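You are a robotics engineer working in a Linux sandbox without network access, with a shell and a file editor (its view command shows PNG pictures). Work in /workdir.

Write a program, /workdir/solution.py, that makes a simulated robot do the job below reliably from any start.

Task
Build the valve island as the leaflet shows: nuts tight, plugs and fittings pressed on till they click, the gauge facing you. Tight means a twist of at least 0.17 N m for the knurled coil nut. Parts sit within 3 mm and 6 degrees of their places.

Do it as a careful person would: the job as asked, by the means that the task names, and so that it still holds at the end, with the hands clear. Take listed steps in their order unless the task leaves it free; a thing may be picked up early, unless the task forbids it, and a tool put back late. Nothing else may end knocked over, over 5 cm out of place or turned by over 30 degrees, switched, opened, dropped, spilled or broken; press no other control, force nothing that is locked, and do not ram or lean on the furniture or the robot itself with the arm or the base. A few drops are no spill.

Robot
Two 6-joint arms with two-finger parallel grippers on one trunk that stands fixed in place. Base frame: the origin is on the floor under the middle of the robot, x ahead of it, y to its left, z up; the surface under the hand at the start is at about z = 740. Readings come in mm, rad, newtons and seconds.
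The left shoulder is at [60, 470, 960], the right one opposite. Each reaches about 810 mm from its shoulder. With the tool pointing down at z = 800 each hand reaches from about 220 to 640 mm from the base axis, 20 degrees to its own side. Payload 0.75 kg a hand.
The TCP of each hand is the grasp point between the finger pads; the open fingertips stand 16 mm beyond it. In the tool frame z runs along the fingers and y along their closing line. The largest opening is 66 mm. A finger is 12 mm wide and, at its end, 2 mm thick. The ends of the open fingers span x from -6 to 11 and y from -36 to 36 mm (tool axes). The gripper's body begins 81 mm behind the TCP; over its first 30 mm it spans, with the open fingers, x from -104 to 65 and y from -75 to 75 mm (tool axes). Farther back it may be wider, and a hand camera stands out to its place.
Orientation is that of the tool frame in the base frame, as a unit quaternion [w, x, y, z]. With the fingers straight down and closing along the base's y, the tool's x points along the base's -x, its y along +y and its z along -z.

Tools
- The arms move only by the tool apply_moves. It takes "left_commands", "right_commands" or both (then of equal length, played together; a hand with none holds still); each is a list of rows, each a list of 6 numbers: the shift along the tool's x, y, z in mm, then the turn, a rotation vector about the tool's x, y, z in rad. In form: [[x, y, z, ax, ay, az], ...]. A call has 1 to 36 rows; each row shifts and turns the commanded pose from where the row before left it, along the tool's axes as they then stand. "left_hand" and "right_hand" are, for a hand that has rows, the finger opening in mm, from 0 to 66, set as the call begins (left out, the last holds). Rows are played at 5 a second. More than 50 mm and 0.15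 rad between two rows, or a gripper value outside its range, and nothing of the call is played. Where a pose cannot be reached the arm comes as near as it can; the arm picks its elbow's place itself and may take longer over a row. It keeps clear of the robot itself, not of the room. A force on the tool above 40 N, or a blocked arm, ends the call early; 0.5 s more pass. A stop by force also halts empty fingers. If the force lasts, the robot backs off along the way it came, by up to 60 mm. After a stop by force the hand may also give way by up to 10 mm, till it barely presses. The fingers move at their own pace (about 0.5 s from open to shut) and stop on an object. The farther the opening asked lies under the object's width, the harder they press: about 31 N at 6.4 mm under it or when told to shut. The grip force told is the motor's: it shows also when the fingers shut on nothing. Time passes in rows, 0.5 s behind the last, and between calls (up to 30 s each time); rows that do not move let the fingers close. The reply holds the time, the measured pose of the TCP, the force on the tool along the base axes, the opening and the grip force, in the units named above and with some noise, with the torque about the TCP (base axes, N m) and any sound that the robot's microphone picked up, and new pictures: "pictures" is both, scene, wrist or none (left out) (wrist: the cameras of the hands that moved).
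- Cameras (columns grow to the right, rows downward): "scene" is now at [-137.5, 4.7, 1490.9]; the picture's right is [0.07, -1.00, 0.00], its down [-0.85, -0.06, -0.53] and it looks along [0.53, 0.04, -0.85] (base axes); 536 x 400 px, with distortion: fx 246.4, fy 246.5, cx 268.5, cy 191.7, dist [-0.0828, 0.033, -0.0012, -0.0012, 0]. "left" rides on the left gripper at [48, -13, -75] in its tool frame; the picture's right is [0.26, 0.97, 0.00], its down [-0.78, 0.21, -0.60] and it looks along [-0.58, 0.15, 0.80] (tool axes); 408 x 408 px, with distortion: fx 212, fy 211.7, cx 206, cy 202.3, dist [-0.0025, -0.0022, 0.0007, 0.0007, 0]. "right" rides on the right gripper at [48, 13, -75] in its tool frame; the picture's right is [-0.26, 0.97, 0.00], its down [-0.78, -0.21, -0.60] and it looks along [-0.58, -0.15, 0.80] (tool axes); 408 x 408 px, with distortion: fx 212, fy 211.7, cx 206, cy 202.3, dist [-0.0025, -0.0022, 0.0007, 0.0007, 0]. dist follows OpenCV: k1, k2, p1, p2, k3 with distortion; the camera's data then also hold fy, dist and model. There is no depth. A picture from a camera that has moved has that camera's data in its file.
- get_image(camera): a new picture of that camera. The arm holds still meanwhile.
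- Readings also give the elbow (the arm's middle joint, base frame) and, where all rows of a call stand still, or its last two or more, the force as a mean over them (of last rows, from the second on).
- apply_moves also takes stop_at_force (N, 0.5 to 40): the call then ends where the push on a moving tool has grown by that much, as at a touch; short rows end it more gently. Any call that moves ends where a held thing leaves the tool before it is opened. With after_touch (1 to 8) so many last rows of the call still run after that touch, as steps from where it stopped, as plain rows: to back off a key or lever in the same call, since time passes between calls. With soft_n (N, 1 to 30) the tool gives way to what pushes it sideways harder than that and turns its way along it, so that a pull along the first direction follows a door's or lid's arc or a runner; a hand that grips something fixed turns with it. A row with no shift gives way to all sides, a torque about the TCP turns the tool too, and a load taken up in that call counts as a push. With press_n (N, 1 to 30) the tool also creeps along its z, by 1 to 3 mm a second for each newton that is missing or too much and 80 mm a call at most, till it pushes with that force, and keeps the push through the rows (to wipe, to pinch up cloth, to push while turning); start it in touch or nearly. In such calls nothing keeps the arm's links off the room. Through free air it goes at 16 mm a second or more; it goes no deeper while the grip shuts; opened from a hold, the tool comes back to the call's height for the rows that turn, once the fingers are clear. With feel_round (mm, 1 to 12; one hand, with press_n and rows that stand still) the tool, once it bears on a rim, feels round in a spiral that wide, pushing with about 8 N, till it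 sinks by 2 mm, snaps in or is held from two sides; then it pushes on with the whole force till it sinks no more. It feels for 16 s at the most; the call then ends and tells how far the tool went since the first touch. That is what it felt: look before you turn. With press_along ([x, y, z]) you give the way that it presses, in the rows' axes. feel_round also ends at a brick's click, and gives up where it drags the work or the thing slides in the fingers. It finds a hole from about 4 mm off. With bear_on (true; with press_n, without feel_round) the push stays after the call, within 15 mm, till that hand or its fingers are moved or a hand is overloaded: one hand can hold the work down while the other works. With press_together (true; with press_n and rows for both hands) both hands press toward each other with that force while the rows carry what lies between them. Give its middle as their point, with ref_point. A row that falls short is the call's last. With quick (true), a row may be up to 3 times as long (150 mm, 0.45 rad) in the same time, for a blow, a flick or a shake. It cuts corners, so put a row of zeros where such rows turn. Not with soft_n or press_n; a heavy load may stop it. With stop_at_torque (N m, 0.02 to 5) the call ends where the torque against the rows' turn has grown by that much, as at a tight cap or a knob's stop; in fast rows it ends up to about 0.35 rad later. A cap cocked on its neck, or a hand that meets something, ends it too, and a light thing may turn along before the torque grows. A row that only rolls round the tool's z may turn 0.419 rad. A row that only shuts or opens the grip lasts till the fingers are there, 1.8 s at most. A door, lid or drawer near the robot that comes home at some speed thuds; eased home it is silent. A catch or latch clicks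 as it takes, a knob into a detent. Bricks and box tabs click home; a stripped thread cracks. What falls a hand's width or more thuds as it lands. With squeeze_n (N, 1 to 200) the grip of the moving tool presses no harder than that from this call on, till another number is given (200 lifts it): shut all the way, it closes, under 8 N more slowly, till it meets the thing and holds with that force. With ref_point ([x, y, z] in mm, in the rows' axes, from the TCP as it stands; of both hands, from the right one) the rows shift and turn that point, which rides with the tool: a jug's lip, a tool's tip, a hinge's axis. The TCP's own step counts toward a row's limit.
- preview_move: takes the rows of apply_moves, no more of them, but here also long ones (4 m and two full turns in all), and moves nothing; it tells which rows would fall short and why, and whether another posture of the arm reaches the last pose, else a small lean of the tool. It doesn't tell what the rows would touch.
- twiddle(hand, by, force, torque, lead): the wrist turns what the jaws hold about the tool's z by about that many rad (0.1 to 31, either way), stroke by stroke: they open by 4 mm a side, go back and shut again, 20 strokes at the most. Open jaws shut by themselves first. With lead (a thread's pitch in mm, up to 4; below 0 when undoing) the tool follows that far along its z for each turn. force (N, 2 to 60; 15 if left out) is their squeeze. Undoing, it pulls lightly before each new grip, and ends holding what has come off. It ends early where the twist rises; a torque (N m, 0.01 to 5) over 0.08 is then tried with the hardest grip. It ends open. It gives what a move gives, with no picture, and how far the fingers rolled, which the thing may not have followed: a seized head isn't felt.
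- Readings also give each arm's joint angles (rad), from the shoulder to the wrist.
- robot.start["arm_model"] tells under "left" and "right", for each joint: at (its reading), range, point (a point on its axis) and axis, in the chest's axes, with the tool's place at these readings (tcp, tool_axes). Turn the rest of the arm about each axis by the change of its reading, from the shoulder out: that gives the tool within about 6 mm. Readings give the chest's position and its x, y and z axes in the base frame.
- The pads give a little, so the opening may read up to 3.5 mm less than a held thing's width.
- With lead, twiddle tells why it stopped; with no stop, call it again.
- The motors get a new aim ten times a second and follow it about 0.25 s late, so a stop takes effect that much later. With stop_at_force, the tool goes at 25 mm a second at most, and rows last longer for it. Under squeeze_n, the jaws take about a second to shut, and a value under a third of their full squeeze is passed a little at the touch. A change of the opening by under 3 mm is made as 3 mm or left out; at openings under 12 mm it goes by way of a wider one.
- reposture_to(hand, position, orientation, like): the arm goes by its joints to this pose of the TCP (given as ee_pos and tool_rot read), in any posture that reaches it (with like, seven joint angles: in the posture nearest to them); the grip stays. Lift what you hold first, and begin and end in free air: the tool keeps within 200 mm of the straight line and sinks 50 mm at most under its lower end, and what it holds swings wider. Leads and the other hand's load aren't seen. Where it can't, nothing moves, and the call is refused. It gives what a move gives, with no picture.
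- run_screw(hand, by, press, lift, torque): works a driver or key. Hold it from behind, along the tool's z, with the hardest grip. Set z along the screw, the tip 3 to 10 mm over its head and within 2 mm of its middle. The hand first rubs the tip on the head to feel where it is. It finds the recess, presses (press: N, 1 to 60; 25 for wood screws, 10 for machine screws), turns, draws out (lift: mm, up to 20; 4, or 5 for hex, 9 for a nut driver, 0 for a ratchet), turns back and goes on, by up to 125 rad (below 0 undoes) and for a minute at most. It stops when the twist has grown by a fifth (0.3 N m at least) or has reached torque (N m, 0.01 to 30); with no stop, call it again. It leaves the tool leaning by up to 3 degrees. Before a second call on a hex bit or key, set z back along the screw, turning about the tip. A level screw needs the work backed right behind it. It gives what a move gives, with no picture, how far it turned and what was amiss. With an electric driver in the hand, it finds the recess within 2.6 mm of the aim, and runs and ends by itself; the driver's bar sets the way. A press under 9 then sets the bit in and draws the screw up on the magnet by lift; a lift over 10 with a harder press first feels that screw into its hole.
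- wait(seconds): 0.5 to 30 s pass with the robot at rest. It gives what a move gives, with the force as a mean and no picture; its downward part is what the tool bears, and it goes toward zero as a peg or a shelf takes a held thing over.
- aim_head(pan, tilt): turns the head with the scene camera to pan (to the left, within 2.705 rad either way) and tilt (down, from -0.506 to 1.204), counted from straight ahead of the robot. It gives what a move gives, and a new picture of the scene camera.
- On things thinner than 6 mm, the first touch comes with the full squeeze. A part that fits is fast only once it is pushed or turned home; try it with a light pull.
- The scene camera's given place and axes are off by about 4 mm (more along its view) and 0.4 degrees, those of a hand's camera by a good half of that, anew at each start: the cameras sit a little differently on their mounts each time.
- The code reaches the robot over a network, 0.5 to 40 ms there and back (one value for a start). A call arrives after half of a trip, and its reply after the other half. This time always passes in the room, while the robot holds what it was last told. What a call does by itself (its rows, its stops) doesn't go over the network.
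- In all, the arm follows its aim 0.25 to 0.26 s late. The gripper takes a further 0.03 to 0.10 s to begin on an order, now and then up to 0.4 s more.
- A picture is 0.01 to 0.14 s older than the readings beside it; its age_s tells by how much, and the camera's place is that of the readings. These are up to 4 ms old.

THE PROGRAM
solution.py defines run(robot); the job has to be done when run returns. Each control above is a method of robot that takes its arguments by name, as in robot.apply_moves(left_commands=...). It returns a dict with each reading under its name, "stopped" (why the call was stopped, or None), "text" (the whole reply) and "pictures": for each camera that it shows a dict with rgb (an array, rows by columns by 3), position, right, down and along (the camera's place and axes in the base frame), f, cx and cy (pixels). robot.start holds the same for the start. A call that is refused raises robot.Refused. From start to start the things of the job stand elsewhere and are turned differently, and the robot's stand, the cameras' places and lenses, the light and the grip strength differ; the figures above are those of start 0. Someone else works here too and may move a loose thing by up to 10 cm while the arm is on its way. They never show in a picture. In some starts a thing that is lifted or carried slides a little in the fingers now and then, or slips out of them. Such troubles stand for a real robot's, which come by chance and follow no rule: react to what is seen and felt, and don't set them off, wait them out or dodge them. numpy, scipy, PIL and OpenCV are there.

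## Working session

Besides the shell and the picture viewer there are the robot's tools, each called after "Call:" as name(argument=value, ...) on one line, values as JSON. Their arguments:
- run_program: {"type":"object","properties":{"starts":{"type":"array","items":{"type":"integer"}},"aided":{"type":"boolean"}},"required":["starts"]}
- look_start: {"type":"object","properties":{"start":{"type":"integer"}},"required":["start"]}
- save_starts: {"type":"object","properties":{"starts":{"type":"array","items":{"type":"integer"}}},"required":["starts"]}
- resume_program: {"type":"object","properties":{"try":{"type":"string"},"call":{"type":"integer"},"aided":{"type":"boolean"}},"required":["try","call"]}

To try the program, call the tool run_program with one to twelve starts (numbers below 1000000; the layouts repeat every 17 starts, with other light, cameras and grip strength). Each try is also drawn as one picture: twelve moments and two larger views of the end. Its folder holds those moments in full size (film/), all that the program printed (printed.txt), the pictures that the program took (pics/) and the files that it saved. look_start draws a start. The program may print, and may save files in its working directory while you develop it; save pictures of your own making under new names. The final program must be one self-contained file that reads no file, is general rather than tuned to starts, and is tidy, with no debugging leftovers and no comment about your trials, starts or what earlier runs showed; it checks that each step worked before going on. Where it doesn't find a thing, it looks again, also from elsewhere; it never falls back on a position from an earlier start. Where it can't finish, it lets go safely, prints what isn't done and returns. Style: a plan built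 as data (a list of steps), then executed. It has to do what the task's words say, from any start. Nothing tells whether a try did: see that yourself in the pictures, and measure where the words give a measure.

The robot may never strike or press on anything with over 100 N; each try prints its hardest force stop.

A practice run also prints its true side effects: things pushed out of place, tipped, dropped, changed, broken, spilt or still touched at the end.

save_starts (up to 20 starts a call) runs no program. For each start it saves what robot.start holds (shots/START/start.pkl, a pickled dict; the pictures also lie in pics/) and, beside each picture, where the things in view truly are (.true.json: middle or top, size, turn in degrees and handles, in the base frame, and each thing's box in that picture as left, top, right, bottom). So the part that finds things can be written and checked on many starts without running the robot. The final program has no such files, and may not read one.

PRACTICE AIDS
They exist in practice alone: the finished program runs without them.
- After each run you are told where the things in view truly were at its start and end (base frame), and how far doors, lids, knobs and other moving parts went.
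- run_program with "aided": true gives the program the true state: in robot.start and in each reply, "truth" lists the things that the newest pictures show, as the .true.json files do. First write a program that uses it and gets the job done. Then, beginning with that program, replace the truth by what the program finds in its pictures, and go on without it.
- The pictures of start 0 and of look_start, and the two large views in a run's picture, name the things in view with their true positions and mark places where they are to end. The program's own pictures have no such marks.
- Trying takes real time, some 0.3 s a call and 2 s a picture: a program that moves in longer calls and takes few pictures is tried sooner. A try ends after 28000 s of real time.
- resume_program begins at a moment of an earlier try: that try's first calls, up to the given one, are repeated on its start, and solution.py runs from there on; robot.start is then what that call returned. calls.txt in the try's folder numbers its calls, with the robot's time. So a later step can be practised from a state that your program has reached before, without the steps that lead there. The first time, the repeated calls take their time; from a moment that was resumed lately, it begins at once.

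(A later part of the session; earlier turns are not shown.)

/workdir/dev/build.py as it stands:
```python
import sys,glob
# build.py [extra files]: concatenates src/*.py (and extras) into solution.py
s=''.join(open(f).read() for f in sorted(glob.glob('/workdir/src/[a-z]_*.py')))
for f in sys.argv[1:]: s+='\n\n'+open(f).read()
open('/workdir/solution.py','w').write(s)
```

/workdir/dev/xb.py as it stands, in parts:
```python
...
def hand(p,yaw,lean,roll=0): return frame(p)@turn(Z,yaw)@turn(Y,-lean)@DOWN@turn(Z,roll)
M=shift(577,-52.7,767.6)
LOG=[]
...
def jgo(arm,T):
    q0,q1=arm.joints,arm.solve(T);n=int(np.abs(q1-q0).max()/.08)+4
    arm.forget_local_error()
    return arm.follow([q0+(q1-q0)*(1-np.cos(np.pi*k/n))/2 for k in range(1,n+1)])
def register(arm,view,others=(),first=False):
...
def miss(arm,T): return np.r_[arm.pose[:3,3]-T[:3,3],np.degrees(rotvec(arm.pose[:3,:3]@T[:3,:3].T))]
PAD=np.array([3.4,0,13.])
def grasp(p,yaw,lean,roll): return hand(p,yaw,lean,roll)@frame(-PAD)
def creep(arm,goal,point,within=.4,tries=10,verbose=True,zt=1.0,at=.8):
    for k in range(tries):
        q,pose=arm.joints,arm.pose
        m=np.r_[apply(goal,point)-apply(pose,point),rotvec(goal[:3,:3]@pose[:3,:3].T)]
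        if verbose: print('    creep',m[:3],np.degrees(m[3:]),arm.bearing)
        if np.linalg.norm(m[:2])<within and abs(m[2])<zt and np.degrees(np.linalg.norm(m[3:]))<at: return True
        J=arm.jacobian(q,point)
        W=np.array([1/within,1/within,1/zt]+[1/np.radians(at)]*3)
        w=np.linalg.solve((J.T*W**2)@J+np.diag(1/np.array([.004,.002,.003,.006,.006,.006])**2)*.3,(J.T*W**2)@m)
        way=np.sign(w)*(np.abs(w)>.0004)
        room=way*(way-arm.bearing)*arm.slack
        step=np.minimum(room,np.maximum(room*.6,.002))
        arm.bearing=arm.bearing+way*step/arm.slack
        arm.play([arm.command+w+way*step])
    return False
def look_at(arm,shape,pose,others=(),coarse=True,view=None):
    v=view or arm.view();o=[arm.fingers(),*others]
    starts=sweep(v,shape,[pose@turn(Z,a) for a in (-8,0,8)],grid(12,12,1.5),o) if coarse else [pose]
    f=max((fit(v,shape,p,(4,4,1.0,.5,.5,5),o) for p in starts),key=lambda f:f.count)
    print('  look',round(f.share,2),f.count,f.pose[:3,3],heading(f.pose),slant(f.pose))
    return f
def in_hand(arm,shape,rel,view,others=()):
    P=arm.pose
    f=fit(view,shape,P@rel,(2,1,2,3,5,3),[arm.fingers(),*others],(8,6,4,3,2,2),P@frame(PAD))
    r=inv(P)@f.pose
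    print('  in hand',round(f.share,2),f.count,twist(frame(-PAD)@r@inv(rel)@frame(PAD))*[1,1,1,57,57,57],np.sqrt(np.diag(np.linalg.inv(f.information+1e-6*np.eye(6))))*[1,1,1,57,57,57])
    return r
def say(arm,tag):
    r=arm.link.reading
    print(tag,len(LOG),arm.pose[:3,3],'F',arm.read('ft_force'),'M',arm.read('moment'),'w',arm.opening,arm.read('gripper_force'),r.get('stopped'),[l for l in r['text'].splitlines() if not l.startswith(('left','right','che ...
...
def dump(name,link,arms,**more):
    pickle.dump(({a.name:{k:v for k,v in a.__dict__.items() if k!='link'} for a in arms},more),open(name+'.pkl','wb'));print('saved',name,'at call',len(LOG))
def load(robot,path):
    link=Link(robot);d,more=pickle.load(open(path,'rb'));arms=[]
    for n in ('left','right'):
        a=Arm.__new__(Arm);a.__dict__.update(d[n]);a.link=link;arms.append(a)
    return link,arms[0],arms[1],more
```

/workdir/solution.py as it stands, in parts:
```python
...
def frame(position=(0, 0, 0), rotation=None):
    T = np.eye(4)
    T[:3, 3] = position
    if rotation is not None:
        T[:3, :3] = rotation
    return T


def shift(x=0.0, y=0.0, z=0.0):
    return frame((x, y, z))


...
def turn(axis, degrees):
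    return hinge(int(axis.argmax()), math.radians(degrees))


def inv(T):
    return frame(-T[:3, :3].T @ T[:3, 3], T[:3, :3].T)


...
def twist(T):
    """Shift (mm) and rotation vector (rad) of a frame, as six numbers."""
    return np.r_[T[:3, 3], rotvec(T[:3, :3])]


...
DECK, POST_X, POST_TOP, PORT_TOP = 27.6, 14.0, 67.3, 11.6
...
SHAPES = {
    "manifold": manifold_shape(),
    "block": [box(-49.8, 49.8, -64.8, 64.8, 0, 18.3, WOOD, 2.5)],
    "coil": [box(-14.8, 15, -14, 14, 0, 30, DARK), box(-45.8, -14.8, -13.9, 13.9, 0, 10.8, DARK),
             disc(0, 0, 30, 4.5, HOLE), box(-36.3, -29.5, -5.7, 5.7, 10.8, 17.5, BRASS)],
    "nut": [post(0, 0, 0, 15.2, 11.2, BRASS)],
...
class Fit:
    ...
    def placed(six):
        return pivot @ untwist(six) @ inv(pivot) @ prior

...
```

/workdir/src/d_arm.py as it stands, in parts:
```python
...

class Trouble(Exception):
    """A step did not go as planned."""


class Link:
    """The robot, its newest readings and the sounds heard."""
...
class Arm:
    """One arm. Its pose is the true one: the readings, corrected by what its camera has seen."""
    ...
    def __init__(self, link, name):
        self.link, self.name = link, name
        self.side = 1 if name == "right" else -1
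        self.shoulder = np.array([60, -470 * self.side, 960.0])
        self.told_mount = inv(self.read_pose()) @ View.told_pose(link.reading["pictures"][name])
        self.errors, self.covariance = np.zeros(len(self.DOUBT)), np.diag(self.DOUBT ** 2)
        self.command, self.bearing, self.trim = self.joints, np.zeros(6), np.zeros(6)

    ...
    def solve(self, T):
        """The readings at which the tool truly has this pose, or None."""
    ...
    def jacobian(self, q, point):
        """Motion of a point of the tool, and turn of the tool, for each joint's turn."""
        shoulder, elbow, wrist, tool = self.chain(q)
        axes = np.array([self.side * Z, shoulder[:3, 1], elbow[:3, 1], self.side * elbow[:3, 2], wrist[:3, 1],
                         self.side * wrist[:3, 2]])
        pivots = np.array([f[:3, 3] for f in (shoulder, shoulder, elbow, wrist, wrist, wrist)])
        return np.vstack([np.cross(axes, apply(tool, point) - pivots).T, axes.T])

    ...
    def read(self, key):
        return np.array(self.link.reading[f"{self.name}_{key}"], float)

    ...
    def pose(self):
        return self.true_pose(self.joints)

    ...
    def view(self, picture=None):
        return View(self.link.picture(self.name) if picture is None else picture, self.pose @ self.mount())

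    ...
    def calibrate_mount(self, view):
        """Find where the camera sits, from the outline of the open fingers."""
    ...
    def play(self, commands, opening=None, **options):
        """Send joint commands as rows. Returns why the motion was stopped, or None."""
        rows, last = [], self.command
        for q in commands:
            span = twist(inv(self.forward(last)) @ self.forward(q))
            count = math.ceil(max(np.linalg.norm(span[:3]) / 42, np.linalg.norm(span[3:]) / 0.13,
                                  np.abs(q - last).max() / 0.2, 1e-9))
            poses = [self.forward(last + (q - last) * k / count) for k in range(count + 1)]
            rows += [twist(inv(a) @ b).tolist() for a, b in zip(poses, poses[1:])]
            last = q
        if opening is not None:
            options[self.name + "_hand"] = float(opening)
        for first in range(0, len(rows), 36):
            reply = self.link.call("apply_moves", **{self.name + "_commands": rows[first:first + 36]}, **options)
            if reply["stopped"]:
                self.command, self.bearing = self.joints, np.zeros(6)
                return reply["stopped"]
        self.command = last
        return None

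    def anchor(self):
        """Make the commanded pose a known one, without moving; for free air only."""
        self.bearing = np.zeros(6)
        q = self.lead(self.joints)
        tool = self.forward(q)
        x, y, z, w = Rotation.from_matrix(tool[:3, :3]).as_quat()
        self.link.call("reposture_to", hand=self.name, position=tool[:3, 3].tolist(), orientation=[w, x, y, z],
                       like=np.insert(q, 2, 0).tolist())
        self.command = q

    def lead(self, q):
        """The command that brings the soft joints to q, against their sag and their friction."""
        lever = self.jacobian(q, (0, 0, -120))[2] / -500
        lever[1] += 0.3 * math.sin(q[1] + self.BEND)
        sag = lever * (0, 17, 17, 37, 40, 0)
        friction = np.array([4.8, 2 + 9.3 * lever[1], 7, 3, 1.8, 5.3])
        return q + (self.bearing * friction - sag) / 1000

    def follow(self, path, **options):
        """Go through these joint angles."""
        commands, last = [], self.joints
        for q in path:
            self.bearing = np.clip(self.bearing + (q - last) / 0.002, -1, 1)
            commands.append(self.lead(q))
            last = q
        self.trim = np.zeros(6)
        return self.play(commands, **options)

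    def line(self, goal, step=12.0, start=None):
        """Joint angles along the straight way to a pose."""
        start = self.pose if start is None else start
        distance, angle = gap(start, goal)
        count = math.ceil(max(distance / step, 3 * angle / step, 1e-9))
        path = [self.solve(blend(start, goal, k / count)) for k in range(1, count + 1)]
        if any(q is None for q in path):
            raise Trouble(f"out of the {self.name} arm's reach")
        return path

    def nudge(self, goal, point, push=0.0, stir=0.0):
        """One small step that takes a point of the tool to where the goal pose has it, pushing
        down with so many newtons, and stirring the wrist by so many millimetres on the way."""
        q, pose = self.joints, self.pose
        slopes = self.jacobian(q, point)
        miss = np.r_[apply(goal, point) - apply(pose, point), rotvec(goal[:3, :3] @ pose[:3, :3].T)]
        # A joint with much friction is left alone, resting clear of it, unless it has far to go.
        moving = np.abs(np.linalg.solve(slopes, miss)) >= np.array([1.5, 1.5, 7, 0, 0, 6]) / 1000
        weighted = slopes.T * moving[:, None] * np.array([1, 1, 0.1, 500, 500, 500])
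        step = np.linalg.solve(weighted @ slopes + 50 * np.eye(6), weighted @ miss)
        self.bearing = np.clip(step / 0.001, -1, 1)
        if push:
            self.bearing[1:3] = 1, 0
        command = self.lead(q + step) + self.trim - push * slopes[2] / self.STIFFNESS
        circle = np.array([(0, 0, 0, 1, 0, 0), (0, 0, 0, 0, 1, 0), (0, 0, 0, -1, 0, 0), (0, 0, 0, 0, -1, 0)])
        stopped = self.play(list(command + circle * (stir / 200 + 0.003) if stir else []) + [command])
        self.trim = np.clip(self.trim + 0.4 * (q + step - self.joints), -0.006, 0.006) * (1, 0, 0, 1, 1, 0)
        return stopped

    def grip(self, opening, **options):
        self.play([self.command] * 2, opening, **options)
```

View /workdir/start0/pics/000_scene.png

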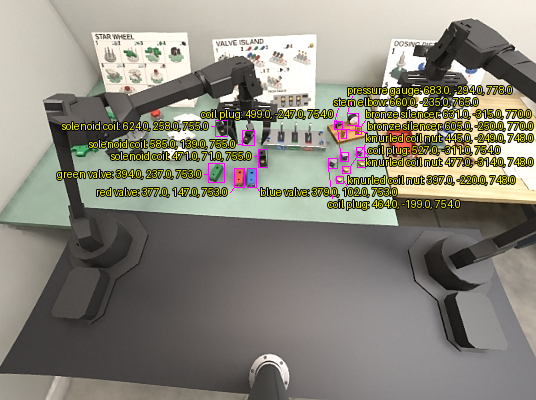

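```bash
cd /workdir && ls runs/010_start0 runs/010_start0/pics runs/010_start0/film shots/0 shots/0/pics pics tmp | head -120; cat runs/010_start0/printed.txt | head -120; cat dev/util.py
```

```text
pics:

runs/010_start0:
calls.txt
film
film.png
log.pkl
pics
printed.txt
solution.py
state.pkl

runs/010_start0/film:
00_0s.png
01_8s.png
02_28s.png
03_34s.png
04_39s.png
05_44s.png
06_59s.png
07_64s.png
08_69s.png
09_75s.png
10_85s.png
11_85s.png

runs/010_start0/pics:
000_left.json
000_left.png
000_right.json
000_right.png
000_scene.json
000_scene.png
004_left.json
004_left.png
008_left.json
008_left.png
012_left.json
012_left.png
014_left.json
014_left.png
018_left.json
018_left.png
033_left.json
033_left.png
035_left.json
035_left.png
038_left.json
038_left.png
051_left.json
051_left.png
085_left.json
085_left.png
089_left.json
089_left.png

shots/0:
pics
start.pkl

shots/0/pics:
000_left.json
000_left.png
000_left.true.json
000_right.json
000_right.png
000_right.true.json
000_scene.json
000_scene.png
000_scene.true.json

tmp:
a.png
b.png
b2.txt
c0.png
c1.png
c2.png
c3.png
c4.png
cal0.pkl
cal1.pkl
cal2.pkl
lag.pkl
m1.png
m2.png
t.py
t2.py
True [ 0.51  1.32  1.99 -0.    0.   -0.  ]
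True [ 0.26  0.53  1.22  0.    0.   -0.  ]
  reg 0.91 867 [ -3.1  -12.1    4.85   0.03  -3.45  -2.  ] [0.31 0.26 0.41 0.11 0.16 0.07]
  reg 0.83 1250 [-0.24 -0.83  0.6   0.23  0.41 -0.06] [0.17 0.11 0.12 0.05 0.11 0.06]
  reg 0.9 1079 [-0.55 -0.3  -0.68 -0.06 -0.32  0.11] [0.16 0.15 0.35 0.08 0.13 0.06]
  look 1.0 156 [392.5  102.59 739.45] 1.569773463686838 0.11879207306664781
  look 1.0 156 [392.4  102.66 739.32] 1.6335583653965544 0.13450121650222782
    creep [-2.33  5.26 -7.08] [1.05 0.3  0.37] [ 1.  1. -1. -1. -1.  1.]
    creep [-2.02  4.86 -6.6 ] [0.48 0.37 0.68] [-0.2  1.   0.2  0.2 -1.  -0.2]
    creep [-1.81  4.8  -6.59] [0.55 0.46 0.84] [-0.68  1.    0.68  0.68 -1.    0.52]
    creep [-1.1   3.41 -6.  ] [0.28 0.12 0.8 ] [-1.    1.    0.93  1.   -1.    0.81]
    creep [-0.73  3.05 -5.93] [ 0.46 -0.12  0.68] [-1.  1.  1.  1. -1.  1.]
    creep [-0.87  2.93 -5.99] [ 0.52 -0.01  0.74] [-1.  1.  1.  1. -1.  1.]
    creep [-0.58  2.68 -5.72] [ 0.53 -0.23  0.75] [-1.  1.  1.  1. -1.  1.]
    creep [-0.44  2.57 -5.51] [ 0.48 -0.29  0.74] [-1.  1.  1.  1. -1.  1.]
    creep [-0.33  2.45 -5.52] [ 0.46 -0.3   0.76] [-1.  1.  1.  1. -1.  1.]
    creep [-0.33  2.48 -5.4 ] [ 0.51 -0.36  0.78] [-1.  1.  1.  1. -1.  1.]
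at 25 [376.81  99.31 766.2 ] F [-0.1  1.   1.2] M [ 0.    0.07 -0.01] w 43.9 0.0 stopped in row 1 (left hand): the force on the tool passed its limit at 44 N (the readings are from after the stop); the commanded pose is now the measured one ['stops so far: 1, the hardest at 44 N', 'stopped in row 1 (left hand): the force on the tool passed its limit at 44 N (the readings are from after the stop); the commanded pose is now the measured one']
shut 26 [376.9   99.51 766.3 ] F [0.6 0.5 0.2] M [-0.05  0.08 -0.02] w 27.4 31.0 None ['stops so far: 1, the hardest at 44 N']
  in hand 0.97 146 [-0.06  3.06 -0.05 -0.41  0.31  1.33] [0.12 0.1  0.17 0.73 0.62 0.84]
up 28 [374.51 101.96 884.43] F [-0.9  0.2 -6. ] M [-0.07  0.03 -0.05] w 27.4 30.7 None ['stops so far: 1, the hardest at 44 N']
  in hand 0.93 139 [-0.11  0.12  0.36 -0.24  0.75 -0.43] [0.15 0.11 0.23 0.78 0.68 0.86]
over 30 [571.73   3.97 864.38] F [-9.8 14.1  0.3] M [-0.01 -0.07  0.02] w 27.4 31.1 None ['stops so far: 1, the hardest at 44 N']
  in hand 0.93 140 [-0.13 -0.    0.18  0.14 -0.35  0.05] [0.14 0.09 0.2  0.71 0.65 0.77]
  reg 0.92 140 [ 0.59 -0.42 -0.35  0.02  0.05 -0.04] [0.22 0.45 0.35 0.2  0.19 0.11]
    creep [ 0.55 -0.54  1.22] [ 0.36 -0.25 -0.36] [-0.74  1.   -1.   -1.   -0.    1.  ]
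    creep [ 0.06 -0.37  3.48] [-0.11 -0.09  0.11] [-0.74  1.   -1.   -1.   -0.6  -0.2 ]
    creep [ 0.35 -1.1   6.75] [-0.62 -0.13  0.37] [ 0.3  -0.2  -1.   -1.    0.36 -0.2 ]
    creep [ 0.72 -0.95  5.56] [-0.56 -0.09  0.22] [ 0.72 -0.68 -1.   -1.    0.8   0.52]
    creep [-0.59  0.23 -6.79] [ 0.32  0.39 -0.55] [ 1.   -0.87 -1.   -1.    1.    0.81]
    creep [ 0.83  2.46 -2.23] [0.39 0.14 0.17] [-0.2   0.25  0.2   0.2  -0.2  -0.28]
    creep [1.99 1.14 2.39] [-0.08 -0.17  0.35] [-0.68  0.7   0.68  0.2   0.52 -0.71]
    creep [-0.05 -1.36 -2.7 ] [-0.17  0.08 -0.31] [-1.   -0.32 -0.33 -0.52  0.52  0.32]
    creep [0.17 0.29 3.15] [ 0.11 -0.16  0.41] [-1.    0.47  0.47  0.39 -0.39  0.32]
    creep [-0.45 -0.8  -1.69] [ 0.26 -0.09 -0.29] [ 0.2  -0.41 -0.41 -0.44  0.44  0.73]
  in hand 0.95 142 [ 0.02  0.03  0.08  0.12 -0.15  0.01] [0.15 0.09 0.21 0.72 0.64 0.79]
  reg 0.97 112 [-0.09  0.19 -0.29  0.03 -0.04 -0.1 ] [0.27 0.68 0.52 0.27 0.23 0.14]
    creep [-1.11 -0.28 -2.55] [-0.2  -0.06  0.11] [ 0.68  0.44  0.44 -0.44 -0.42 -0.31]
    creep [-0.19  0.67  1.22] [ 0.14 -0.18  0.08] [ 1.    0.77  0.77  0.42 -0.42  0.48]
    creep [ 0.81 -0.91  3.45] [-0.34 -0.3  -0.04] [ 1.   -0.29 -0.29 -0.43  0.43 -0.41]
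    creep [ 0.79 -0.43  1.87] [-0.24 -0.27 -0.04] [ 1.   -0.72 -0.72 -0.83 -0.43  0.44]
    creep [-1.65  1.15 -3.98] [ 0.28  0.47 -0.12] [-0.2  -0.89 -0.97 -1.   -0.87  0.77]
    creep [ 0.35  0.69 -0.85] [ 0.13 -0.18 -0.1 ] [ 0.52  0.25  0.21  0.2   0.25 -0.29]
    creep [ 1.05 -2.12  1.71] [-0.59 -0.4  -0.22] [-0.39  0.7   0.69 -0.52  0.25 -0.72]
    creep [-0.15  1.05  0.45] [-0.1   0.09  0.35] [-0.39  0.7  -0.33 -0.92 -0.5   0.31]
    creep [0.84 0.19 1.06] [-0.   -0.32 -0.05] [-0.39 -0.32 -0.33  0.23  0.4   0.73]
    creep [-0.04  1.19 -1.46] [ 0.3  -0.09 -0.01] [-0.79 -0.73 -0.73 -0.51 -0.44  0.73]
ready 53 [576.09   3.41 867.23] F [ 6.4 -8.9 -1.4] M [0.07 0.05 0.03] w 27.4 30.5 None ['stops so far: 1, the hardest at 44 N']
z68 54 [574.59   3.38 857.36] F [  8.9 -11.3  -0.9] M [ 0.02 -0.09 -0.04] w 27.4 31.0 None ['stops so far: 1, the hardest at 44 N']
        [-0.88  0.55 62.   -0.27  0.62 -0.08]
z66 55 [574.57   3.48 857.65] F [-3.3  4.8 -1.4] M [-0.1   0.03 -0.12] w 27.4 31.4 None ['stops so far: 1, the hardest at 44 N']
        [-0.79  0.76 62.35 -0.02  0.4  -0.12]
z64 56 [574.58   3.29 857.61] F [-5.   8.2  1.2] M [-0.04  0.01 -0.08] w 27.4 31.2 None ['stops so far: 1, the hardest at 44 N']
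        [-0.72  0.63 62.35 -0.05  0.28  0.13]
z62 57 [574.84   2.44 857.44] F [-2.9  3.5  2.2] M [ 0.15 -0.07  0.  ] w 27.4 30.7 None ['stops so far: 1, the hardest at 44 N']
        [-0.39 -0.34 62.21 -0.21  0.13 -0.02]
z60 58 [574.77   2.14 856.84] F [0.5 2.3 1.6] M [0.07 0.03 0.05] w 27.4 30.8 None ['stops so far: 1, the hardest at 44 N']
        [-0.46 -0.72 61.62 -0.43  0.14  0.09]
z58 59 [574.43   2.39 853.63] F [-2.6  5.9  2.6] M [0.06 0.04 0.04] w 27.4 30.7 None ['stops so far: 1, the hardest at 44 N']
        [-0.88 -0.38 58.37 -0.24  0.3   0.06]
z56 60 [574.55   2.69 851.18] F [-8.8 13.8  3.3] M [ 0.03  0.   -0.01] w 27.4 30.3 None ['stops so far: 1, the hardest at 44 N']
        [-0.75  0.   55.92 -0.06  0.28  0.06]
z45 61 [575.7    1.98 850.7 ] F [ 0.7 -5.1 10.8] M [0.3  0.14 0.24] w 27.4 30.9 None ['stops so far: 1, the hardest at 44 N']
        [ 1.04 -0.85 55.81 -0.12 -1.05 -0.34]
z35 62 [576.36   1.57 850.28] F [-18.8  19.6  15.2] M [ 0.26 -0.12  0.05] w 27.4 31.5 None ['stops so far: 1, the hardest at 44 N']
        [ 1.75 -1.32 55.41 -0.57 -1.13  0.22]
z31 63 [576.57   1.53 850.27] F [-9.6  5.4 17.1] M [0.58 0.19 0.37] w 27.4 30.5 None ['stops so far: 1, the hardest at 44 N']
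        [ 1.91 -1.43 55.39 -0.87 -1.04  0.45]
z29 64 [576.77   1.59 850.18] F [-12.5   7.8  18.3] M [0.56 0.19 0.37] w 27.4 31.6 None ['stops so far: 1, the hardest at 44 N']
        [ 2.17 -1.38 55.33 -0.92 -1.15  0.5 ]
z27 65 [577.3    1.61 850.16] F [-16.5  12.   20. ] M [0.54 0.13 0.4 ] w 27.4 30.7 None ['stops so far: 1, the hardest at 44 N']
        [ 2.76 -1.41 55.34 -1.03 -1.27  0.54]
z25 66 [577.47   1.56 850.08] F [-18.5  16.4  22.1] M [0.53 0.13 0.41] w 27.4 31.2 None ['stops so far: 1, the hardest at 44 N']
        [ 2.98 -1.44 55.29 -1.   -1.4   0.54]
z23 67 [577.65   1.49 849.86] F [-15.9   9.5  21. ] M [0.57 0.12 0.46] w 27.4 31.6 None ['stops so far: 1, the hardest at 44 N']
        [ 3.27 -1.49 55.14 -1.05 -1.62  0.72]
z20 68 [578.03   1.43 849.25] F [-18.4  15.4  22.5] M [0.58 0.09 0.53] w 27.6 30.9 None ['stops so far: 1, the hardest at 44 N']
        [ 3.74 -1.57 54.58 -1.05 -1.81  0.66]
z10 69 [582.07   1.88 843.82] F [-18.8  16.8  23.5] M [0.5  0.   0.29] w 27.4 31.3 None ['stops so far: 1, the hardest at 44 N']
        [ 8.06 -1.22 49.33 -1.21 -2.41  0.53]
z3 70 [582.16   2.79 809.72] F [ 5.2 -1.4  3.4] M [ 0.16 -0.25 -0.05] w 27.4 31.1 None ['stops so far: 1, the hardest at 44 N']
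        [ 7.43 -0.54 14.8  -1.33 -0.91 -0.05]
z0 71 [582.21   2.83 807.52] F [-1.9  7.5  6.1] M [-0.15 -0.23 -0.15] w 27.4 30.5 None ['stops so far: 1, the hardest at 44 N']
        [ 7.47 -0.5  12.6  -1.47 -0.87  0.18]
z-2 72 [582.16   2.85 806.62] F [2.3 0.4 5.3] M [-0.06 -0.11  0.1 ] w 27.4 31.1 None ['stops so far: 1, the hardest at 44 N']
        [ 7.47 -0.41 11.72 -1.26 -0.98  0.11]
  in hand 0.86 130 [  2.44   0.2  -11.45   0.36  -2.26  -0.13] [0.15 0.08 0.14 0.6  0.73 0.73]
open 74 [573.95   1.62 794.49] F [0.4 0.2 2.7] M [-0.08 -0.08 -0.02] w 44.3 0.1 None ['stops so far: 1, the hardest at 44 N']
import cv2,numpy as np,json,pickle
def loadpic(path):
    p=json.load(open(path+'.json'))
    for k in ('position','right','down','along','dist'): p[k]=np.array(p[k],float)
    p['rgb']=cv2.imread(path+'.png')[...,::-1].copy()
    return p
def proj(p,P):
    R=np.array([p['right'],p['down'],p['along']])
    return cv2.projectPoints((np.reshape(P,(-1,3))-p['position'])@R.T,np.zeros(3),np.zeros(3),np.array([[p['f'],0,p['cx']],[0,p['fy'],p['cy']],[0,0,1]]),p['dist'])[0].reshape(-1,2)
def rect(p,x0,x1,y0,y1,z,s):
    ys,xs=np.meshgrid(np.arange(y1,y0,-1/s),np.arange(x1,x0,-1/s))
    uv=proj(p,np.stack([xs,ys,0*xs+z],-1)).reshape(*xs.shape,2).astype('f4')
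    im=cv2.remap(p['rgb'][...,::-1],uv[...,0],uv[...,1],cv2.INTER_CUBIC)
    for x in range(int(x0)//10*10,int(x1),10):
        v=int((x1-x)*s);cv2.line(im,(0,v),(6,v),(0,0,255))
        if x%20==0: cv2.putText(im,str(x),(8,v+4),0,0.35,(0,0,255))
    for y in range(int(y0)//10*10,int(y1),10):
        u=int((y1-y)*s);cv2.line(im,(u,0),(u,6),(0,0,255))
        if y%20==0: cv2.putText(im,str(y),(u-10,18),0,0.35,(0,0,255))
    return im
def zoom(p,u0,v0,u1,v1,s):
    im=cv2.resize(p['rgb'][v0:v1,u0:u1,::-1],None,fx=s,fy=s,interpolation=cv2.INTER_CUBIC)
    for u in range(u0//10*10+10,u1,10):
        x=int((u-u0+.5)*s);cv2.line(im,(x,0),(x,6),(0,0,255))
        if u%20==0: cv2.putText(im,str(u),(x-10,18),0,0.35,(0,0,255))
    for v in range(v0//10*10+10,v1,10):
        y=int((v-v0+.5)*s);cv2.line(im,(0,y),(6,y),(0,0,255))
        if v%20==0: cv2.putText(im,str(v),(8,y+4),0,0.35,(0,0,255))
    return im
def sheet(ims,cols):
    H=max(i.shape[0] for i in ims);W=max(i.shape[1] for i in ims)
    M=np.zeros(((len(ims)+cols-1)//cols*H,cols*W,3),np.uint8)
    for k,i in enumerate(ims): M[k//cols*H:k//cols*H+i.shape[0],k%cols*W:k%cols*W+i.shape[1]]=i
    return M
```

```bash
cd /workdir && python - <<'E'
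import re
s=open('src/d_arm.py').read()
a=s.index('    def follow(self'); b=s.index('    def line(self')
s=s[:a]+'''    def follow(self, path, push=0.0, stir=0.0, **options):
        """Go through these joint angles, pushing down with so many newtons and stirring the wrist
        by so many millimetres on the way."""
        commands = []
        for number, q in enumerate(path, 1):
            self.bearing = np.clip(self.bearing + (q - self.aim) / 0.002, -1, 1)
            command = self.lead(q) - push * self.jacobian(q, PAD)[2] / self.STIFFNESS
            if stir and number < len(path):
                command[3:5] += stir / self.HAND * np.array([math.sin(1.3 * number) / math.sin(q[4]),
                                                             math.cos(1.3 * number)])
            commands.append(command)
            self.aim = q
        return self.play(commands, **options)

'''+s[b:]
a=s.index('    def nudge(self'); b=s.index('    def grip(self')
s=s[:a]+s[b:]
s=s.replace("self.command, self.bearing, self.trim = self.joints, np.zeros(6), np.zeros(6)","self.aim, self.command, self.bearing = self.joints, self.joints, np.zeros(6)")
s=s.replace("self.command, self.bearing = self.joints, np.zeros(6)\n                return","self.aim, self.command, self.bearing = self.joints, self.joints, np.zeros(6)\n                return")
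s=s.replace("        self.bearing = np.zeros(6)\n        q = self.lead(self.joints)","        self.aim, self.bearing = self.joints, np.zeros(6)\n        q = self.lead(self.aim)")
s=s.replace("class Trouble(","PAD = np.array([3.4, 0, 13.0])  # where the fingers touch what they hold, in the tool frame\n\n\nclass Trouble(",1)
open('src/d_arm.py','w').write(s)
s=open('dev/xb.py').read()
a=s.index('def creep'); b=s.index('def look_at')
s=s[:a]+s[b:]
s+='''
OUT=open('out.txt','w')
_print=print
def print(*a): _print(*a,file=OUT,flush=True)
def where(arm,rel,seat): return twist(inv(seat)@arm.pose@rel)*[1,1,1,57.3,57.3,57.3]
def news(arm):
    r=arm.link.reading
    return [l for l in r['text'].splitlines() if not l.startswith(('left','right','chest','head','t:','stops so'))]
def lower(arm,rel,seat,mouth,done=0.7,step=4,pushes=(0,2,3,4,5,6,8,10),stirs=(1,2,2.5,3,3,3,3,3),trim=None):
    trim=np.zeros(2) if trim is None else trim
    stuck=0;z=where(arm,rel,seat)[2];zc=z
    for k in range(60):
        h=where(arm,rel,seat)
        print('   low',len(LOG),h,'trim',trim,'stuck',stuck,'F',arm.read('ft_force'),arm.opening,news(arm))
        if h[2]<done: return True
        if k: stuck=stuck+1 if z-h[2]<.8 else 0
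        if stuck>=len(pushes): return False
        z=h[2]
        if z>mouth-1.5: trim-=.5*h[:2]
        z0=zc;zc=max(zc-step,z-step-1,-2)
        free=z>mouth+step+1
        n=1 if free else 6
        path=[arm.solve(seat@shift(*trim,z0+(zc-z0)*i/n)@inv(rel)) for i in range(1,n+1)]
        if arm.follow(path,push=pushes[stuck],stir=0 if free else stirs[stuck]): print('STOP',news(arm))
def take(arm,kind,P,G,opening,others=(),up=100):
    S=SHAPES[kind]
    jgo(arm,shift(z=up)@P@G);arm.grip(opening)
    arm.follow(arm.line(shift(z=38)@P@G));P=look_at(arm,S,P,others).pose
    arm.follow(arm.line(shift(z=15)@P@G,6));m=miss(arm,shift(z=15)@P@G);print('  miss',m)
    arm.follow(arm.line(frame(-m[:3])@P@G,5));print('  miss',miss(arm,P@G))
    arm.grip(0);say(arm,'shut')
    rel=inv(arm.pose)@P
    rel=in_hand(arm,S,rel,arm.view())
    arm.follow(arm.line(shift(z=up)@arm.pose));say(arm,'up')
    return in_hand(arm,S,rel,arm.view())
def bring(arm,kind,rel,seat,mouth,others=()):
    S=SHAPES[kind]
    jgo(arm,shift(z=mouth+45)@seat@inv(rel))
    v=arm.view();rel=in_hand(arm,S,rel,v);register(arm,v,[(S,arm.pose@rel),*others])
    arm.follow(arm.line(shift(z=mouth+14)@seat@inv(rel),6))
    v=arm.view();rel=in_hand(arm,S,rel,v);register(arm,v,[(S,arm.pose@rel),*others])
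    return rel
def leave(arm,opening,up=60):
    arm.follow([arm.joints],opening=opening);arm.grip(opening);say(arm,'open')
    arm.follow(arm.line(shift(z=up)@arm.pose));return arm.view()
'''
open('dev/xb.py','w').write(s)
E
cat > dev/x6.py <<'E'
def run(robot):
    link=Link(robot);L,R=Arm(link,'left'),Arm(link,'right')
    try:
        for a in (L,R): print(a.calibrate_mount(a.view(robot.start['pictures'][a.name])),a.errors[12:18]);a.anchor()
        jgo(L,hand((520,30,920),0,42,180));register(L,L.view(),first=True)
        jgo(L,hand((500,0,850),-20,45,0));register(L,L.view(),first=True)
        jgo(L,hand((480,60,860),0,40,180));register(L,L.view())
        seat=M@shift(14,55,0);placed=[]
        rel=take(L,'blue valve',shift(379,102,740)@turn(Z,2)@shift(14),grasp((-4,0,15),0,49,180),38,up=120)
        rel=bring(L,'blue valve',rel,seat,POST_TOP)
        print('seated',lower(L,rel,seat,POST_TOP))
        v=leave(L,38,80);placed.append((SHAPES['blue valve'],seat));look_at(L,*placed[-1],[(SHAPES['manifold'],M)],False,v)
        seat=seat@shift(z=26)
        rel=take(L,'coil',shift(471,71,740)@turn(Z,12)@shift(15.5),grasp((0,0,17),0,49,180),40,up=130)
        rel=bring(L,'coil',rel,seat,POST_TOP-26,placed)
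        print('seated',lower(L,rel,seat,POST_TOP-26))
        v=leave(L,40,80);look_at(L,SHAPES['coil'],seat,[(SHAPES['manifold'],M)]+placed,False,v);placed.append((SHAPES['coil'],seat))
        jgo(L,hand((330,330,930),-20,20,180))
        jgo(R,hand((500,-130,930),0,42,180));register(R,R.view(),placed,first=True)
        jgo(R,hand((490,-110,870),30,45,0));register(R,R.view(),placed,first=True)
        jgo(R,hand((470,-130,880),20,35,0));register(R,R.view(),placed)
        seat=seat@shift(z=30)@turn(Z,42)
        rel=take(R,'nut',shift(397,-220,740)@turn(Z,30),grasp((0,0,9),0,42,0),36,up=130)
        rel=bring(R,'nut',rel,seat,POST_TOP-56,placed)
        dump('s1',link,(L,R),rel=rel,seat=seat)
        print('seated',lower(R,rel,seat,POST_TOP-56,step=3,pushes=(0,1,2,3),stirs=(1,2,2,2)))
        v=R.view();in_hand(R,SHAPES['nut'],rel,v)
        dump('s2',link,(L,R),rel=rel,seat=seat)
    except Exception as e:
        import traceback;print(traceback.format_exc())
    finally: pickle.dump(LOG,open('log.pkl','wb'))
E
python dev/build.py dev/xb.py dev/x6.py && python - <<'E'
import os;os.chdir('/workdir/tmp')
exec(open('/workdir/solution.py').read())
st=pickle.load(open('/workdir/shots/0/start.pkl','rb'))
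class Rb: start=st
link=Link(Rb);L,R=Arm(link,'left'),Arm(link,'right')
for a,T in [(L,hand((330,330,930),-20,20,180)),(R,hand((500,-130,930),0,42,180)),(R,hand((490,-110,870),30,45,0)),(R,M@shift(14,55,70)@turn(Z,42)@grasp((0,0,9),0,42,0)),(R,shift(397,-220,740)@turn(Z,30)@grasp((0,0,9),0,42,0)),(L,M@shift(14,55,26)@grasp((0,0,17),0,49,180)),(L,shift(471,71,740)@turn(Z,12)@shift(15.5)@grasp((0,0,17),0,49,180))]: _print(a.solve(T))
E
```

```text
[ 0.52 -0.28  2.36 -0.09  0.72 -2.92]
[ 0.84  0.45  1.55 -0.79  0.77 -1.82]
[ 0.75  0.47  1.78 -0.95  0.2   1.11]
[ 0.73  0.96  0.86  0.01  0.58 -0.01]
[ 0.7   0.49  2.36 -2.87  0.45  3.03]
[ 0.9   1.21  0.57 -0.83  0.94 -1.87]
[ 1.01  0.94  1.34 -1.13  0.9  -1.15]
```

```bash
cd /workdir && sed -i 's/shift(397,-220,740)@turn(Z,30)/shift(397,-220,740)@turn(Z,-10)/; s/hand((490,-110,870),30,45,0)/hand((500,-110,870),10,38,0)/' dev/x6.py && python dev/build.py dev/xb.py dev/x6.py && python - <<'E'
import os;os.chdir('/workdir/tmp')
exec(open('/workdir/solution.py').read())
st=pickle.load(open('/workdir/shots/0/start.pkl','rb'))
class Rb: start=st
link=Link(Rb);L,R=Arm(link,'left'),Arm(link,'right')
for a,T in [(R,hand((500,-110,870),10,38,0)),(R,hand((470,-130,880),20,35,0)),(R,shift(397,-220,740)@turn(Z,-10)@grasp((0,0,9),0,42,0)),(R,shift(397,-220,870)@turn(Z,-10)@grasp((0,0,9),0,42,0))]: _print(a.solve(T))
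E
```

```text
[ 0.82  0.56  1.56 -0.72  0.59  1.17]
[ 0.78  0.42  1.74 -0.55  0.48  0.86]
[ 0.94  0.57  2.13 -1.49  0.65  2.46]
[ 0.94  0.2   2.11 -1.04  0.77  1.88]
```

Call:
run_program(starts=[0])

```text
start 0: the program ran to its end; ended at 167 s after 98 calls; force stops 0; side effects: vi nut0 is still touched; picture: runs/016_start0/film.png
truly, at the start (base frame, mm): blue valve middle [379.0, 102.0, 753.0], turned -88.0 degrees; solenoid coil middle [624.0, 258.0, 755.0], turned -58.0 degrees; green valve middle [394.0, 237.0, 753.0], turned -106.0 degrees; solenoid coil middle [471.0, 71.0, 755.0], turned -78.0 degrees; red valve middle [377.0, 147.0, 753.0], turned -90.0 degrees; solenoid coil middle [585.0, 139.0, 755.0], turned -113.0 degrees; knurled coil nut middle [397.0, -220.0, 748.0], turned 121.0 degrees; coil plug middle [464.0, -199.0, 754.0], turned -125.0 degrees; knurled coil nut middle [477.0, -314.0, 748.0], turned 72.0 degrees; coil plug middle [527.0, -311.0, 754.0], turned -113.0 degrees; knurled coil nut middle [445.0, -249.0, 748.0], turned 88.0 degrees; coil plug middle [499.0, -247.0, 754.0], turned -75.0 degrees; bronze silencer middle [605.0, -250.0, 770.0], turned -68.0 degrees; bronze silencer middle [631.0, -315.0, 770.0], turned -68.0 degrees; stem elbow middle [660.0, -235.0, 765.0], turned -68.0 degrees; pressure gauge middle [683.0, -294.0, 778.0], turned -68.0 degrees
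truly, at the end (base frame, mm): blue valve middle [471.0, -6.0, 753.0], turned -173.0 degrees; solenoid coil middle [624.0, 258.0, 755.0], turned -58.0 degrees; green valve middle [394.0, 237.0, 753.0], turned -106.0 degrees; solenoid coil middle [575.0, 2.0, 839.0], turned -90.0 degrees; red valve middle [377.0, 147.0, 753.0], turned -90.0 degrees; solenoid coil middle [585.0, 139.0, 755.0], turned -113.0 degrees; knurled coil nut middle [589.0, 2.0, 863.0], turned 173.0 degrees; coil plug middle [464.0, -199.0, 754.0], turned -125.0 degrees; knurled coil nut middle [477.0, -314.0, 748.0], turned 72.0 degrees; coil plug middle [527.0, -311.0, 754.0], turned -113.0 degrees; knurled coil nut middle [445.0, -249.0, 748.0], turned 88.0 degrees; coil plug middle [499.0, -247.0, 754.0], turned -75.0 degrees; bronze silencer middle [605.0, -250.0, 770.0], turned -68.0 degrees; bronze silencer middle [631.0, -315.0, 770.0], turned -68.0 degrees; stem elbow middle [660.0, -235.0, 765.0], turned -68.0 degrees; pressure gauge middle [683.0, -294.0, 778.0], turned -68.0 degrees
```

```bash
cd /workdir && cat runs/016_start0/out.txt | cut -c1-220
```

```text
True [ 0.51  1.32  1.99 -0.    0.   -0.  ]
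True [ 0.26  0.53  1.22  0.    0.   -0.  ]
  reg 0.9 844 [ -2.68 -12.2    5.08   0.2   -3.46  -2.05] [0.29 0.26 0.41 0.11 0.16 0.07]
  reg 0.86 1288 [-0.5  -0.4   0.31 -0.01  0.47  0.02] [0.16 0.11 0.11 0.05 0.11 0.06]
  reg 0.91 1088 [-0.79 -0.37 -0.66  0.01 -0.37 -0.04] [0.16 0.15 0.35 0.08 0.13 0.06]
  look 1.0 156 [392.74 102.58 739.66] 1.6331852811644731 0.09959558264795805
  miss [ 1.04  1.89  0.33  0.29 -0.3   0.25]
  miss [ 0.52 -4.58  4.3  -0.14 -0.53 -0.32]
shut 18 [377.36  97.4  764.  ] F [-1.7  5.2  6.1] M [ 0.06 -0.12 -0.03] w 27.4 31.2 None []
  in hand 0.27 34 [-0.26 -0.11 -0.33 -1.33 -0.32  1.16] [1.31 1.84 1.91 1.45 6.96 1.15]
up 20 [376.45  97.59 882.33] F [ 0.3  0.1 -5. ] M [-0.09  0.   -0.09] w 27.4 30.7 None []
  in hand 0.27 34 [ 0.26 -0.06 -0.21 -0.5  -1.07 -0.36] [0.79 0.78 1.23 1.74 4.03 1.17]
  in hand 0.27 34 [-0.03 -0.23  0.05  0.19 -0.91  0.22] [0.61 0.88 1.03 1.88 3.02 1.19]
  reg 0.59 87 [-1.44 -0.62 -1.14  0.26 -1.03 -0.1 ] [1.42 3.83 4.3  2.49 1.   0.34]
  in hand 0.27 34 [ 0.1  -0.11 -0.19  0.22 -0.47  0.03] [0.62 0.84 1.03 1.78 2.95 1.2 ]
  reg 0.55 80 [-0.39 -0.98  0.07  0.03 -0.45 -0.06] [ 5.59 11.41  3.97  8.37  4.56  0.69]
   low 25 [-0.14  0.74 82.25  0.26  0.64  0.21] trim [0. 0.] stuck 0 F [  8.6 -12.2  -3.1] 27.4 []
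   low 26 [ 0.17  0.9  77.02  0.22  0.29  0.14] trim [ 0.07 -0.37] stuck 0 F [ 11.2 -15.3  -4.7] 27.4 []
   low 27 [ 1.49 -0.01 74.61 -0.18 -0.27 -0.04] trim [-0.02 -0.82] stuck 0 F [ 2.3 -2.3  0.8] 27.4 []
   low 28 [ 0.02  0.55 68.95  0.09  0.12 -0.16] trim [-0.76 -0.81] stuck 0 F [-0.1  1.1  1.7] 27.4 []
   low 29 [ 1.23 -1.41 69.01  0.05 -0.87 -0.02] trim [-0.77 -1.09] stuck 0 F [-4.1  5.6  5.2] 27.4 []
   low 30 [-0.57 -0.8  68.76  0.14 -0.68 -0.06] trim [-1.39 -0.38] stuck 1 F [-3.6  8.2  4.6] 27.4 []
   low 31 [-0.59  0.1  68.77  0.01 -0.42  0.03] trim [-1.1   0.02] stuck 2 F [ 1.4 -2.3  2.7] 27.4 []
   low 32 [ 1.28 -1.71 68.75  0.12 -1.14 -0.3 ] trim [-0.81 -0.03] stuck 3 F [ 4.2 -7.8  7.8] 27.4 []
   low 33 [-1.71  0.58 68.63 -0.16 -0.13  0.18] trim [-1.45  0.83] stuck 4 F [ 2.8 -4.   1. ] 27.4 []
   low 34 [ 1.15 -1.75 68.78  0.25 -0.71 -0.27] trim [-0.59  0.54] stuck 5 F [ 3.7 -6.8 10.8] 27.4 []
   low 35 [-0.63  0.7  68.81  0.27 -0.65 -0.15] trim [-1.16  1.41] stuck 6 F [ 4.2 -5.8  5.2] 27.4 []
   low 36 [ 1.1  -1.12 68.93  0.61 -1.01 -0.46] trim [-0.85  1.06] stuck 7 F [-3.4  4.6 12.1] 27.4 []
seated False
open 38 [576.05  -4.51 853.93] F [-7.1  9.8  2.1] M [-0.12  0.08 -0.01] w 38.4 0.1 None []
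  look 0.26 41 [592.23  -0.91 767.6 ] -0.8151514680533727 0.056218215233764295
  look 0.96 215 [486.06  73.59 739.84] 11.690784476233684 0.12823343175361662
  miss [ 0.55 -0.06 -0.73  0.12  0.26  0.09]
  miss [0.59 0.59 0.02 0.18 0.11 0.27]
shut 47 [475.62  70.99 763.26] F [-1.8  2.9  2.6] M [0.07 0.05 0.  ] w 27.0 31.1 None []
  in hand 0.86 176 [ 0.37  0.43  0.08  0.6   0.17 -0.14] [0.13 0.14 0.16 0.71 0.32 0.42]
up 49 [475.    70.51 889.66] F [ 0.5 -0.4 -4.9] M [-0.1  -0.04 -0.06] w 27.0 30.8 None []
  in hand 0.92 191 [-0.03  0.08  0.18 -0.73  0.29 -0.26] [0.12 0.1  0.15 0.56 0.3  0.3 ]
  in hand 0.92 192 [-0.1   0.02 -0.01  0.04 -0.07 -0.02] [0.12 0.11 0.15 0.61 0.3  0.33]
  reg 0.99 81 [-0.77 -2.61 -1.62 -0.63 -0.63 -0.08] [ 3.28 32.83 18.   21.48  1.71  2.24]
  in hand 0.94 196 [-0.01 -0.02  0.06  0.25  0.07  0.17] [0.12 0.1  0.15 0.55 0.3  0.29]
  reg 0.99 137 [ 0.14 -0.04 -0.3  -0.03  0.01 -0.06] [0.26 0.38 0.6  0.38 0.21 0.13]
   low 54 [-0.63 -0.31 49.75  0.44  0.32  0.07] trim [0. 0.] stuck 0 F [ 10.4 -16.4  -4. ] 27.0 []
   low 55 [ 0.29 -1.73 44.5  -0.26  0.11 -0.14] trim [0.31 0.15] stuck 0 F [ 0.6 -2.7  2.7] 27.0 []
   low 56 [-0.67  0.41 35.69  0.02  0.36 -0.06] trim [0.17 1.02] stuck 0 F [ 2.6 -5.2  0.2] 27.0 []
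   low 57 [-0.3   1.01 32.03  0.12  0.14  0.12] trim [0.17 1.02] stuck 0 F [-0.8 -0.8  0.5] 27.0 []
   low 58 [ 0.25  0.87 30.23  0.1   0.12  0.18] trim [0.17 1.02] stuck 0 F [ 0.5 -0.3  3.2] 27.0 []
   low 59 [ 0.93  0.26 29.95  0.21 -0.33 -0.17] trim [0.17 1.02] stuck 0 F [ 3.6 -9.3  6.3] 27.0 []
   low 60 [ 1.1  -0.01 30.19  0.41 -0.73 -0.2 ] trim [0.17 1.02] stuck 1 F [ 0.9 -6.6  9.8] 27.0 []
   low 61 [ 1.07 -0.18 30.15  0.11 -0.49 -0.11] trim [0.17 1.02] stuck 2 F [-3.3  0.2 10.1] 27.0 []
   low 62 [ 1.11 -0.23 30.15  0.19 -0.58 -0.04] trim [0.17 1.02] stuck 3 F [ 1.3 -6.4 10.7] 27.0 []
   low 63 [ 1.03 -0.14 30.14  0.5  -0.66 -0.09] trim [0.17 1.02] stuck 4 F [-9.2  9.2 10.5] 27.0 []
   low 64 [ 1.12 -0.26 30.02  0.52 -0.55 -0.11] trim [0.17 1.02] stuck 5 F [-1.  -3.5 12.1] 27.0 []
   low 65 [ 1.12 -0.24 30.02  0.6  -0.55 -0.19] trim [0.17 1.02] stuck 6 F [-0.6 -4.7 15. ] 27.0 []
   low 66 [ 1.32 -0.25 29.96  0.68 -0.8  -0.22] trim [0.17 1.02] stuck 7 F [-0.1 -3.1 15.9] 27.0 []
seated False
open 68 [581.21   1.24 841.18] F [-6.8 11.7  0.7] M [-0.1  -0.05  0.03] w 40.1 0.1 None []
  look 0.59 107 [589.41   2.93 794.19] 0.5208814917712715 0.3336008482797016
  reg 0.92 873 [ 2.84 -6.24 -3.39  1.45  1.6  -2.94] [0.47 0.37 0.53 0.14 0.23 0.09]
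  reg 0.84 1078 [-0.1  -0.28  0.28 -0.18 -0.02  0.06] [0.24 0.16 0.17 0.07 0.15 0.07]
  reg 0.88 1109 [-0.19  0.16  0.14 -0.14  0.24  0.02] [0.35 0.25 0.32 0.1  0.17 0.1 ]
  look 0.78 67 [ 397.36 -219.67  739.68] -10.000438385209955 0.06884880123232766
  miss [-0.26  0.49 -0.26 -0.02  0.27 -0.03]
  miss [-0.46  0.65 -0.22  0.08  0.11  0.19]
shut 86 [ 391.2  -218.04  760.01] F [-3.1 -2.5  4.1] M [0.04 0.12 0.06] w 22.8 31.2 None []
  in hand 0.74 56 [-0.57  0.03  0.63  1.37 -1.81 -1.24] [  13.86    5.39   11.76 1236.56   29.33 1417.01]
up 88 [ 389.92 -217.4   888.78] F [ 1.1 -0.6 -6.2] M [ 0.1  -0.01  0.04] w 22.8 31.0 None []
  in hand 0.61 47 [ 0.34  0.15 -0.45 -0.37  0.41  0.3 ] [   93.97   245.29    87.89  9012.32   402.02 10614.08]
  in hand 0.84 64 [-0.54  0.06  1.56 -0.25  0.48  0.19] [   90.4    145.73    81.81 12003.47   421.27 13926.02]
  reg 0.68 120 [ 0.47 -0.07 -1.59  0.32  0.05  0.36] [0.64 0.26 0.65 0.29 0.19 0.29]
  in hand 0.79 59 [-0.05  0.19  0.08 -0.38  0.47  0.26] [   67.77   606.78    68.62 12129.26   285.22 13831.05]
  reg 0.57 118 [ 0.54 -0.28 -0.17  0.64  0.05  0.68] [0.43 0.14 0.34 0.23 0.19 0.27]
saved s1 at call 93
   low 93 [ 3.18  0.3  30.03  0.13  0.05  0.23] trim [0. 0.] stuck 0 F [2.3 3.2 7.1] 22.8 []
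   low 94 [ 0.74 -0.63 30.57  0.05 -0.36 -0.15] trim [-1.59 -0.15] stuck 0 F [12.5 10.9 -0.5] 22.8 []
   low 95 [-0.45 -0.62 30.63 -0.15 -0.51 -0.19] trim [-1.96  0.16] stuck 1 F [ 3.1  3.8 -0.1] 22.8 []
   low 96 [-0.59 -0.37 30.81 -0.16 -0.43 -0.19] trim [-1.74  0.47] stuck 2 F [-3.  -4.3  0.7] 22.8 []
   low 97 [-0.51  0.84 31.09  0.04 -0.46 -0.04] trim [-1.44  0.66] stuck 3 F [-3.2 -3.9  2.9] 22.8 []
seated False
  in hand 0.8 61 [ 0.25 -0.11 -0.54  0.22  0.94 -0.14] [   13.91   469.27    23.71  9081.41   199.78 10113.41]
saved s2 at call 98
```

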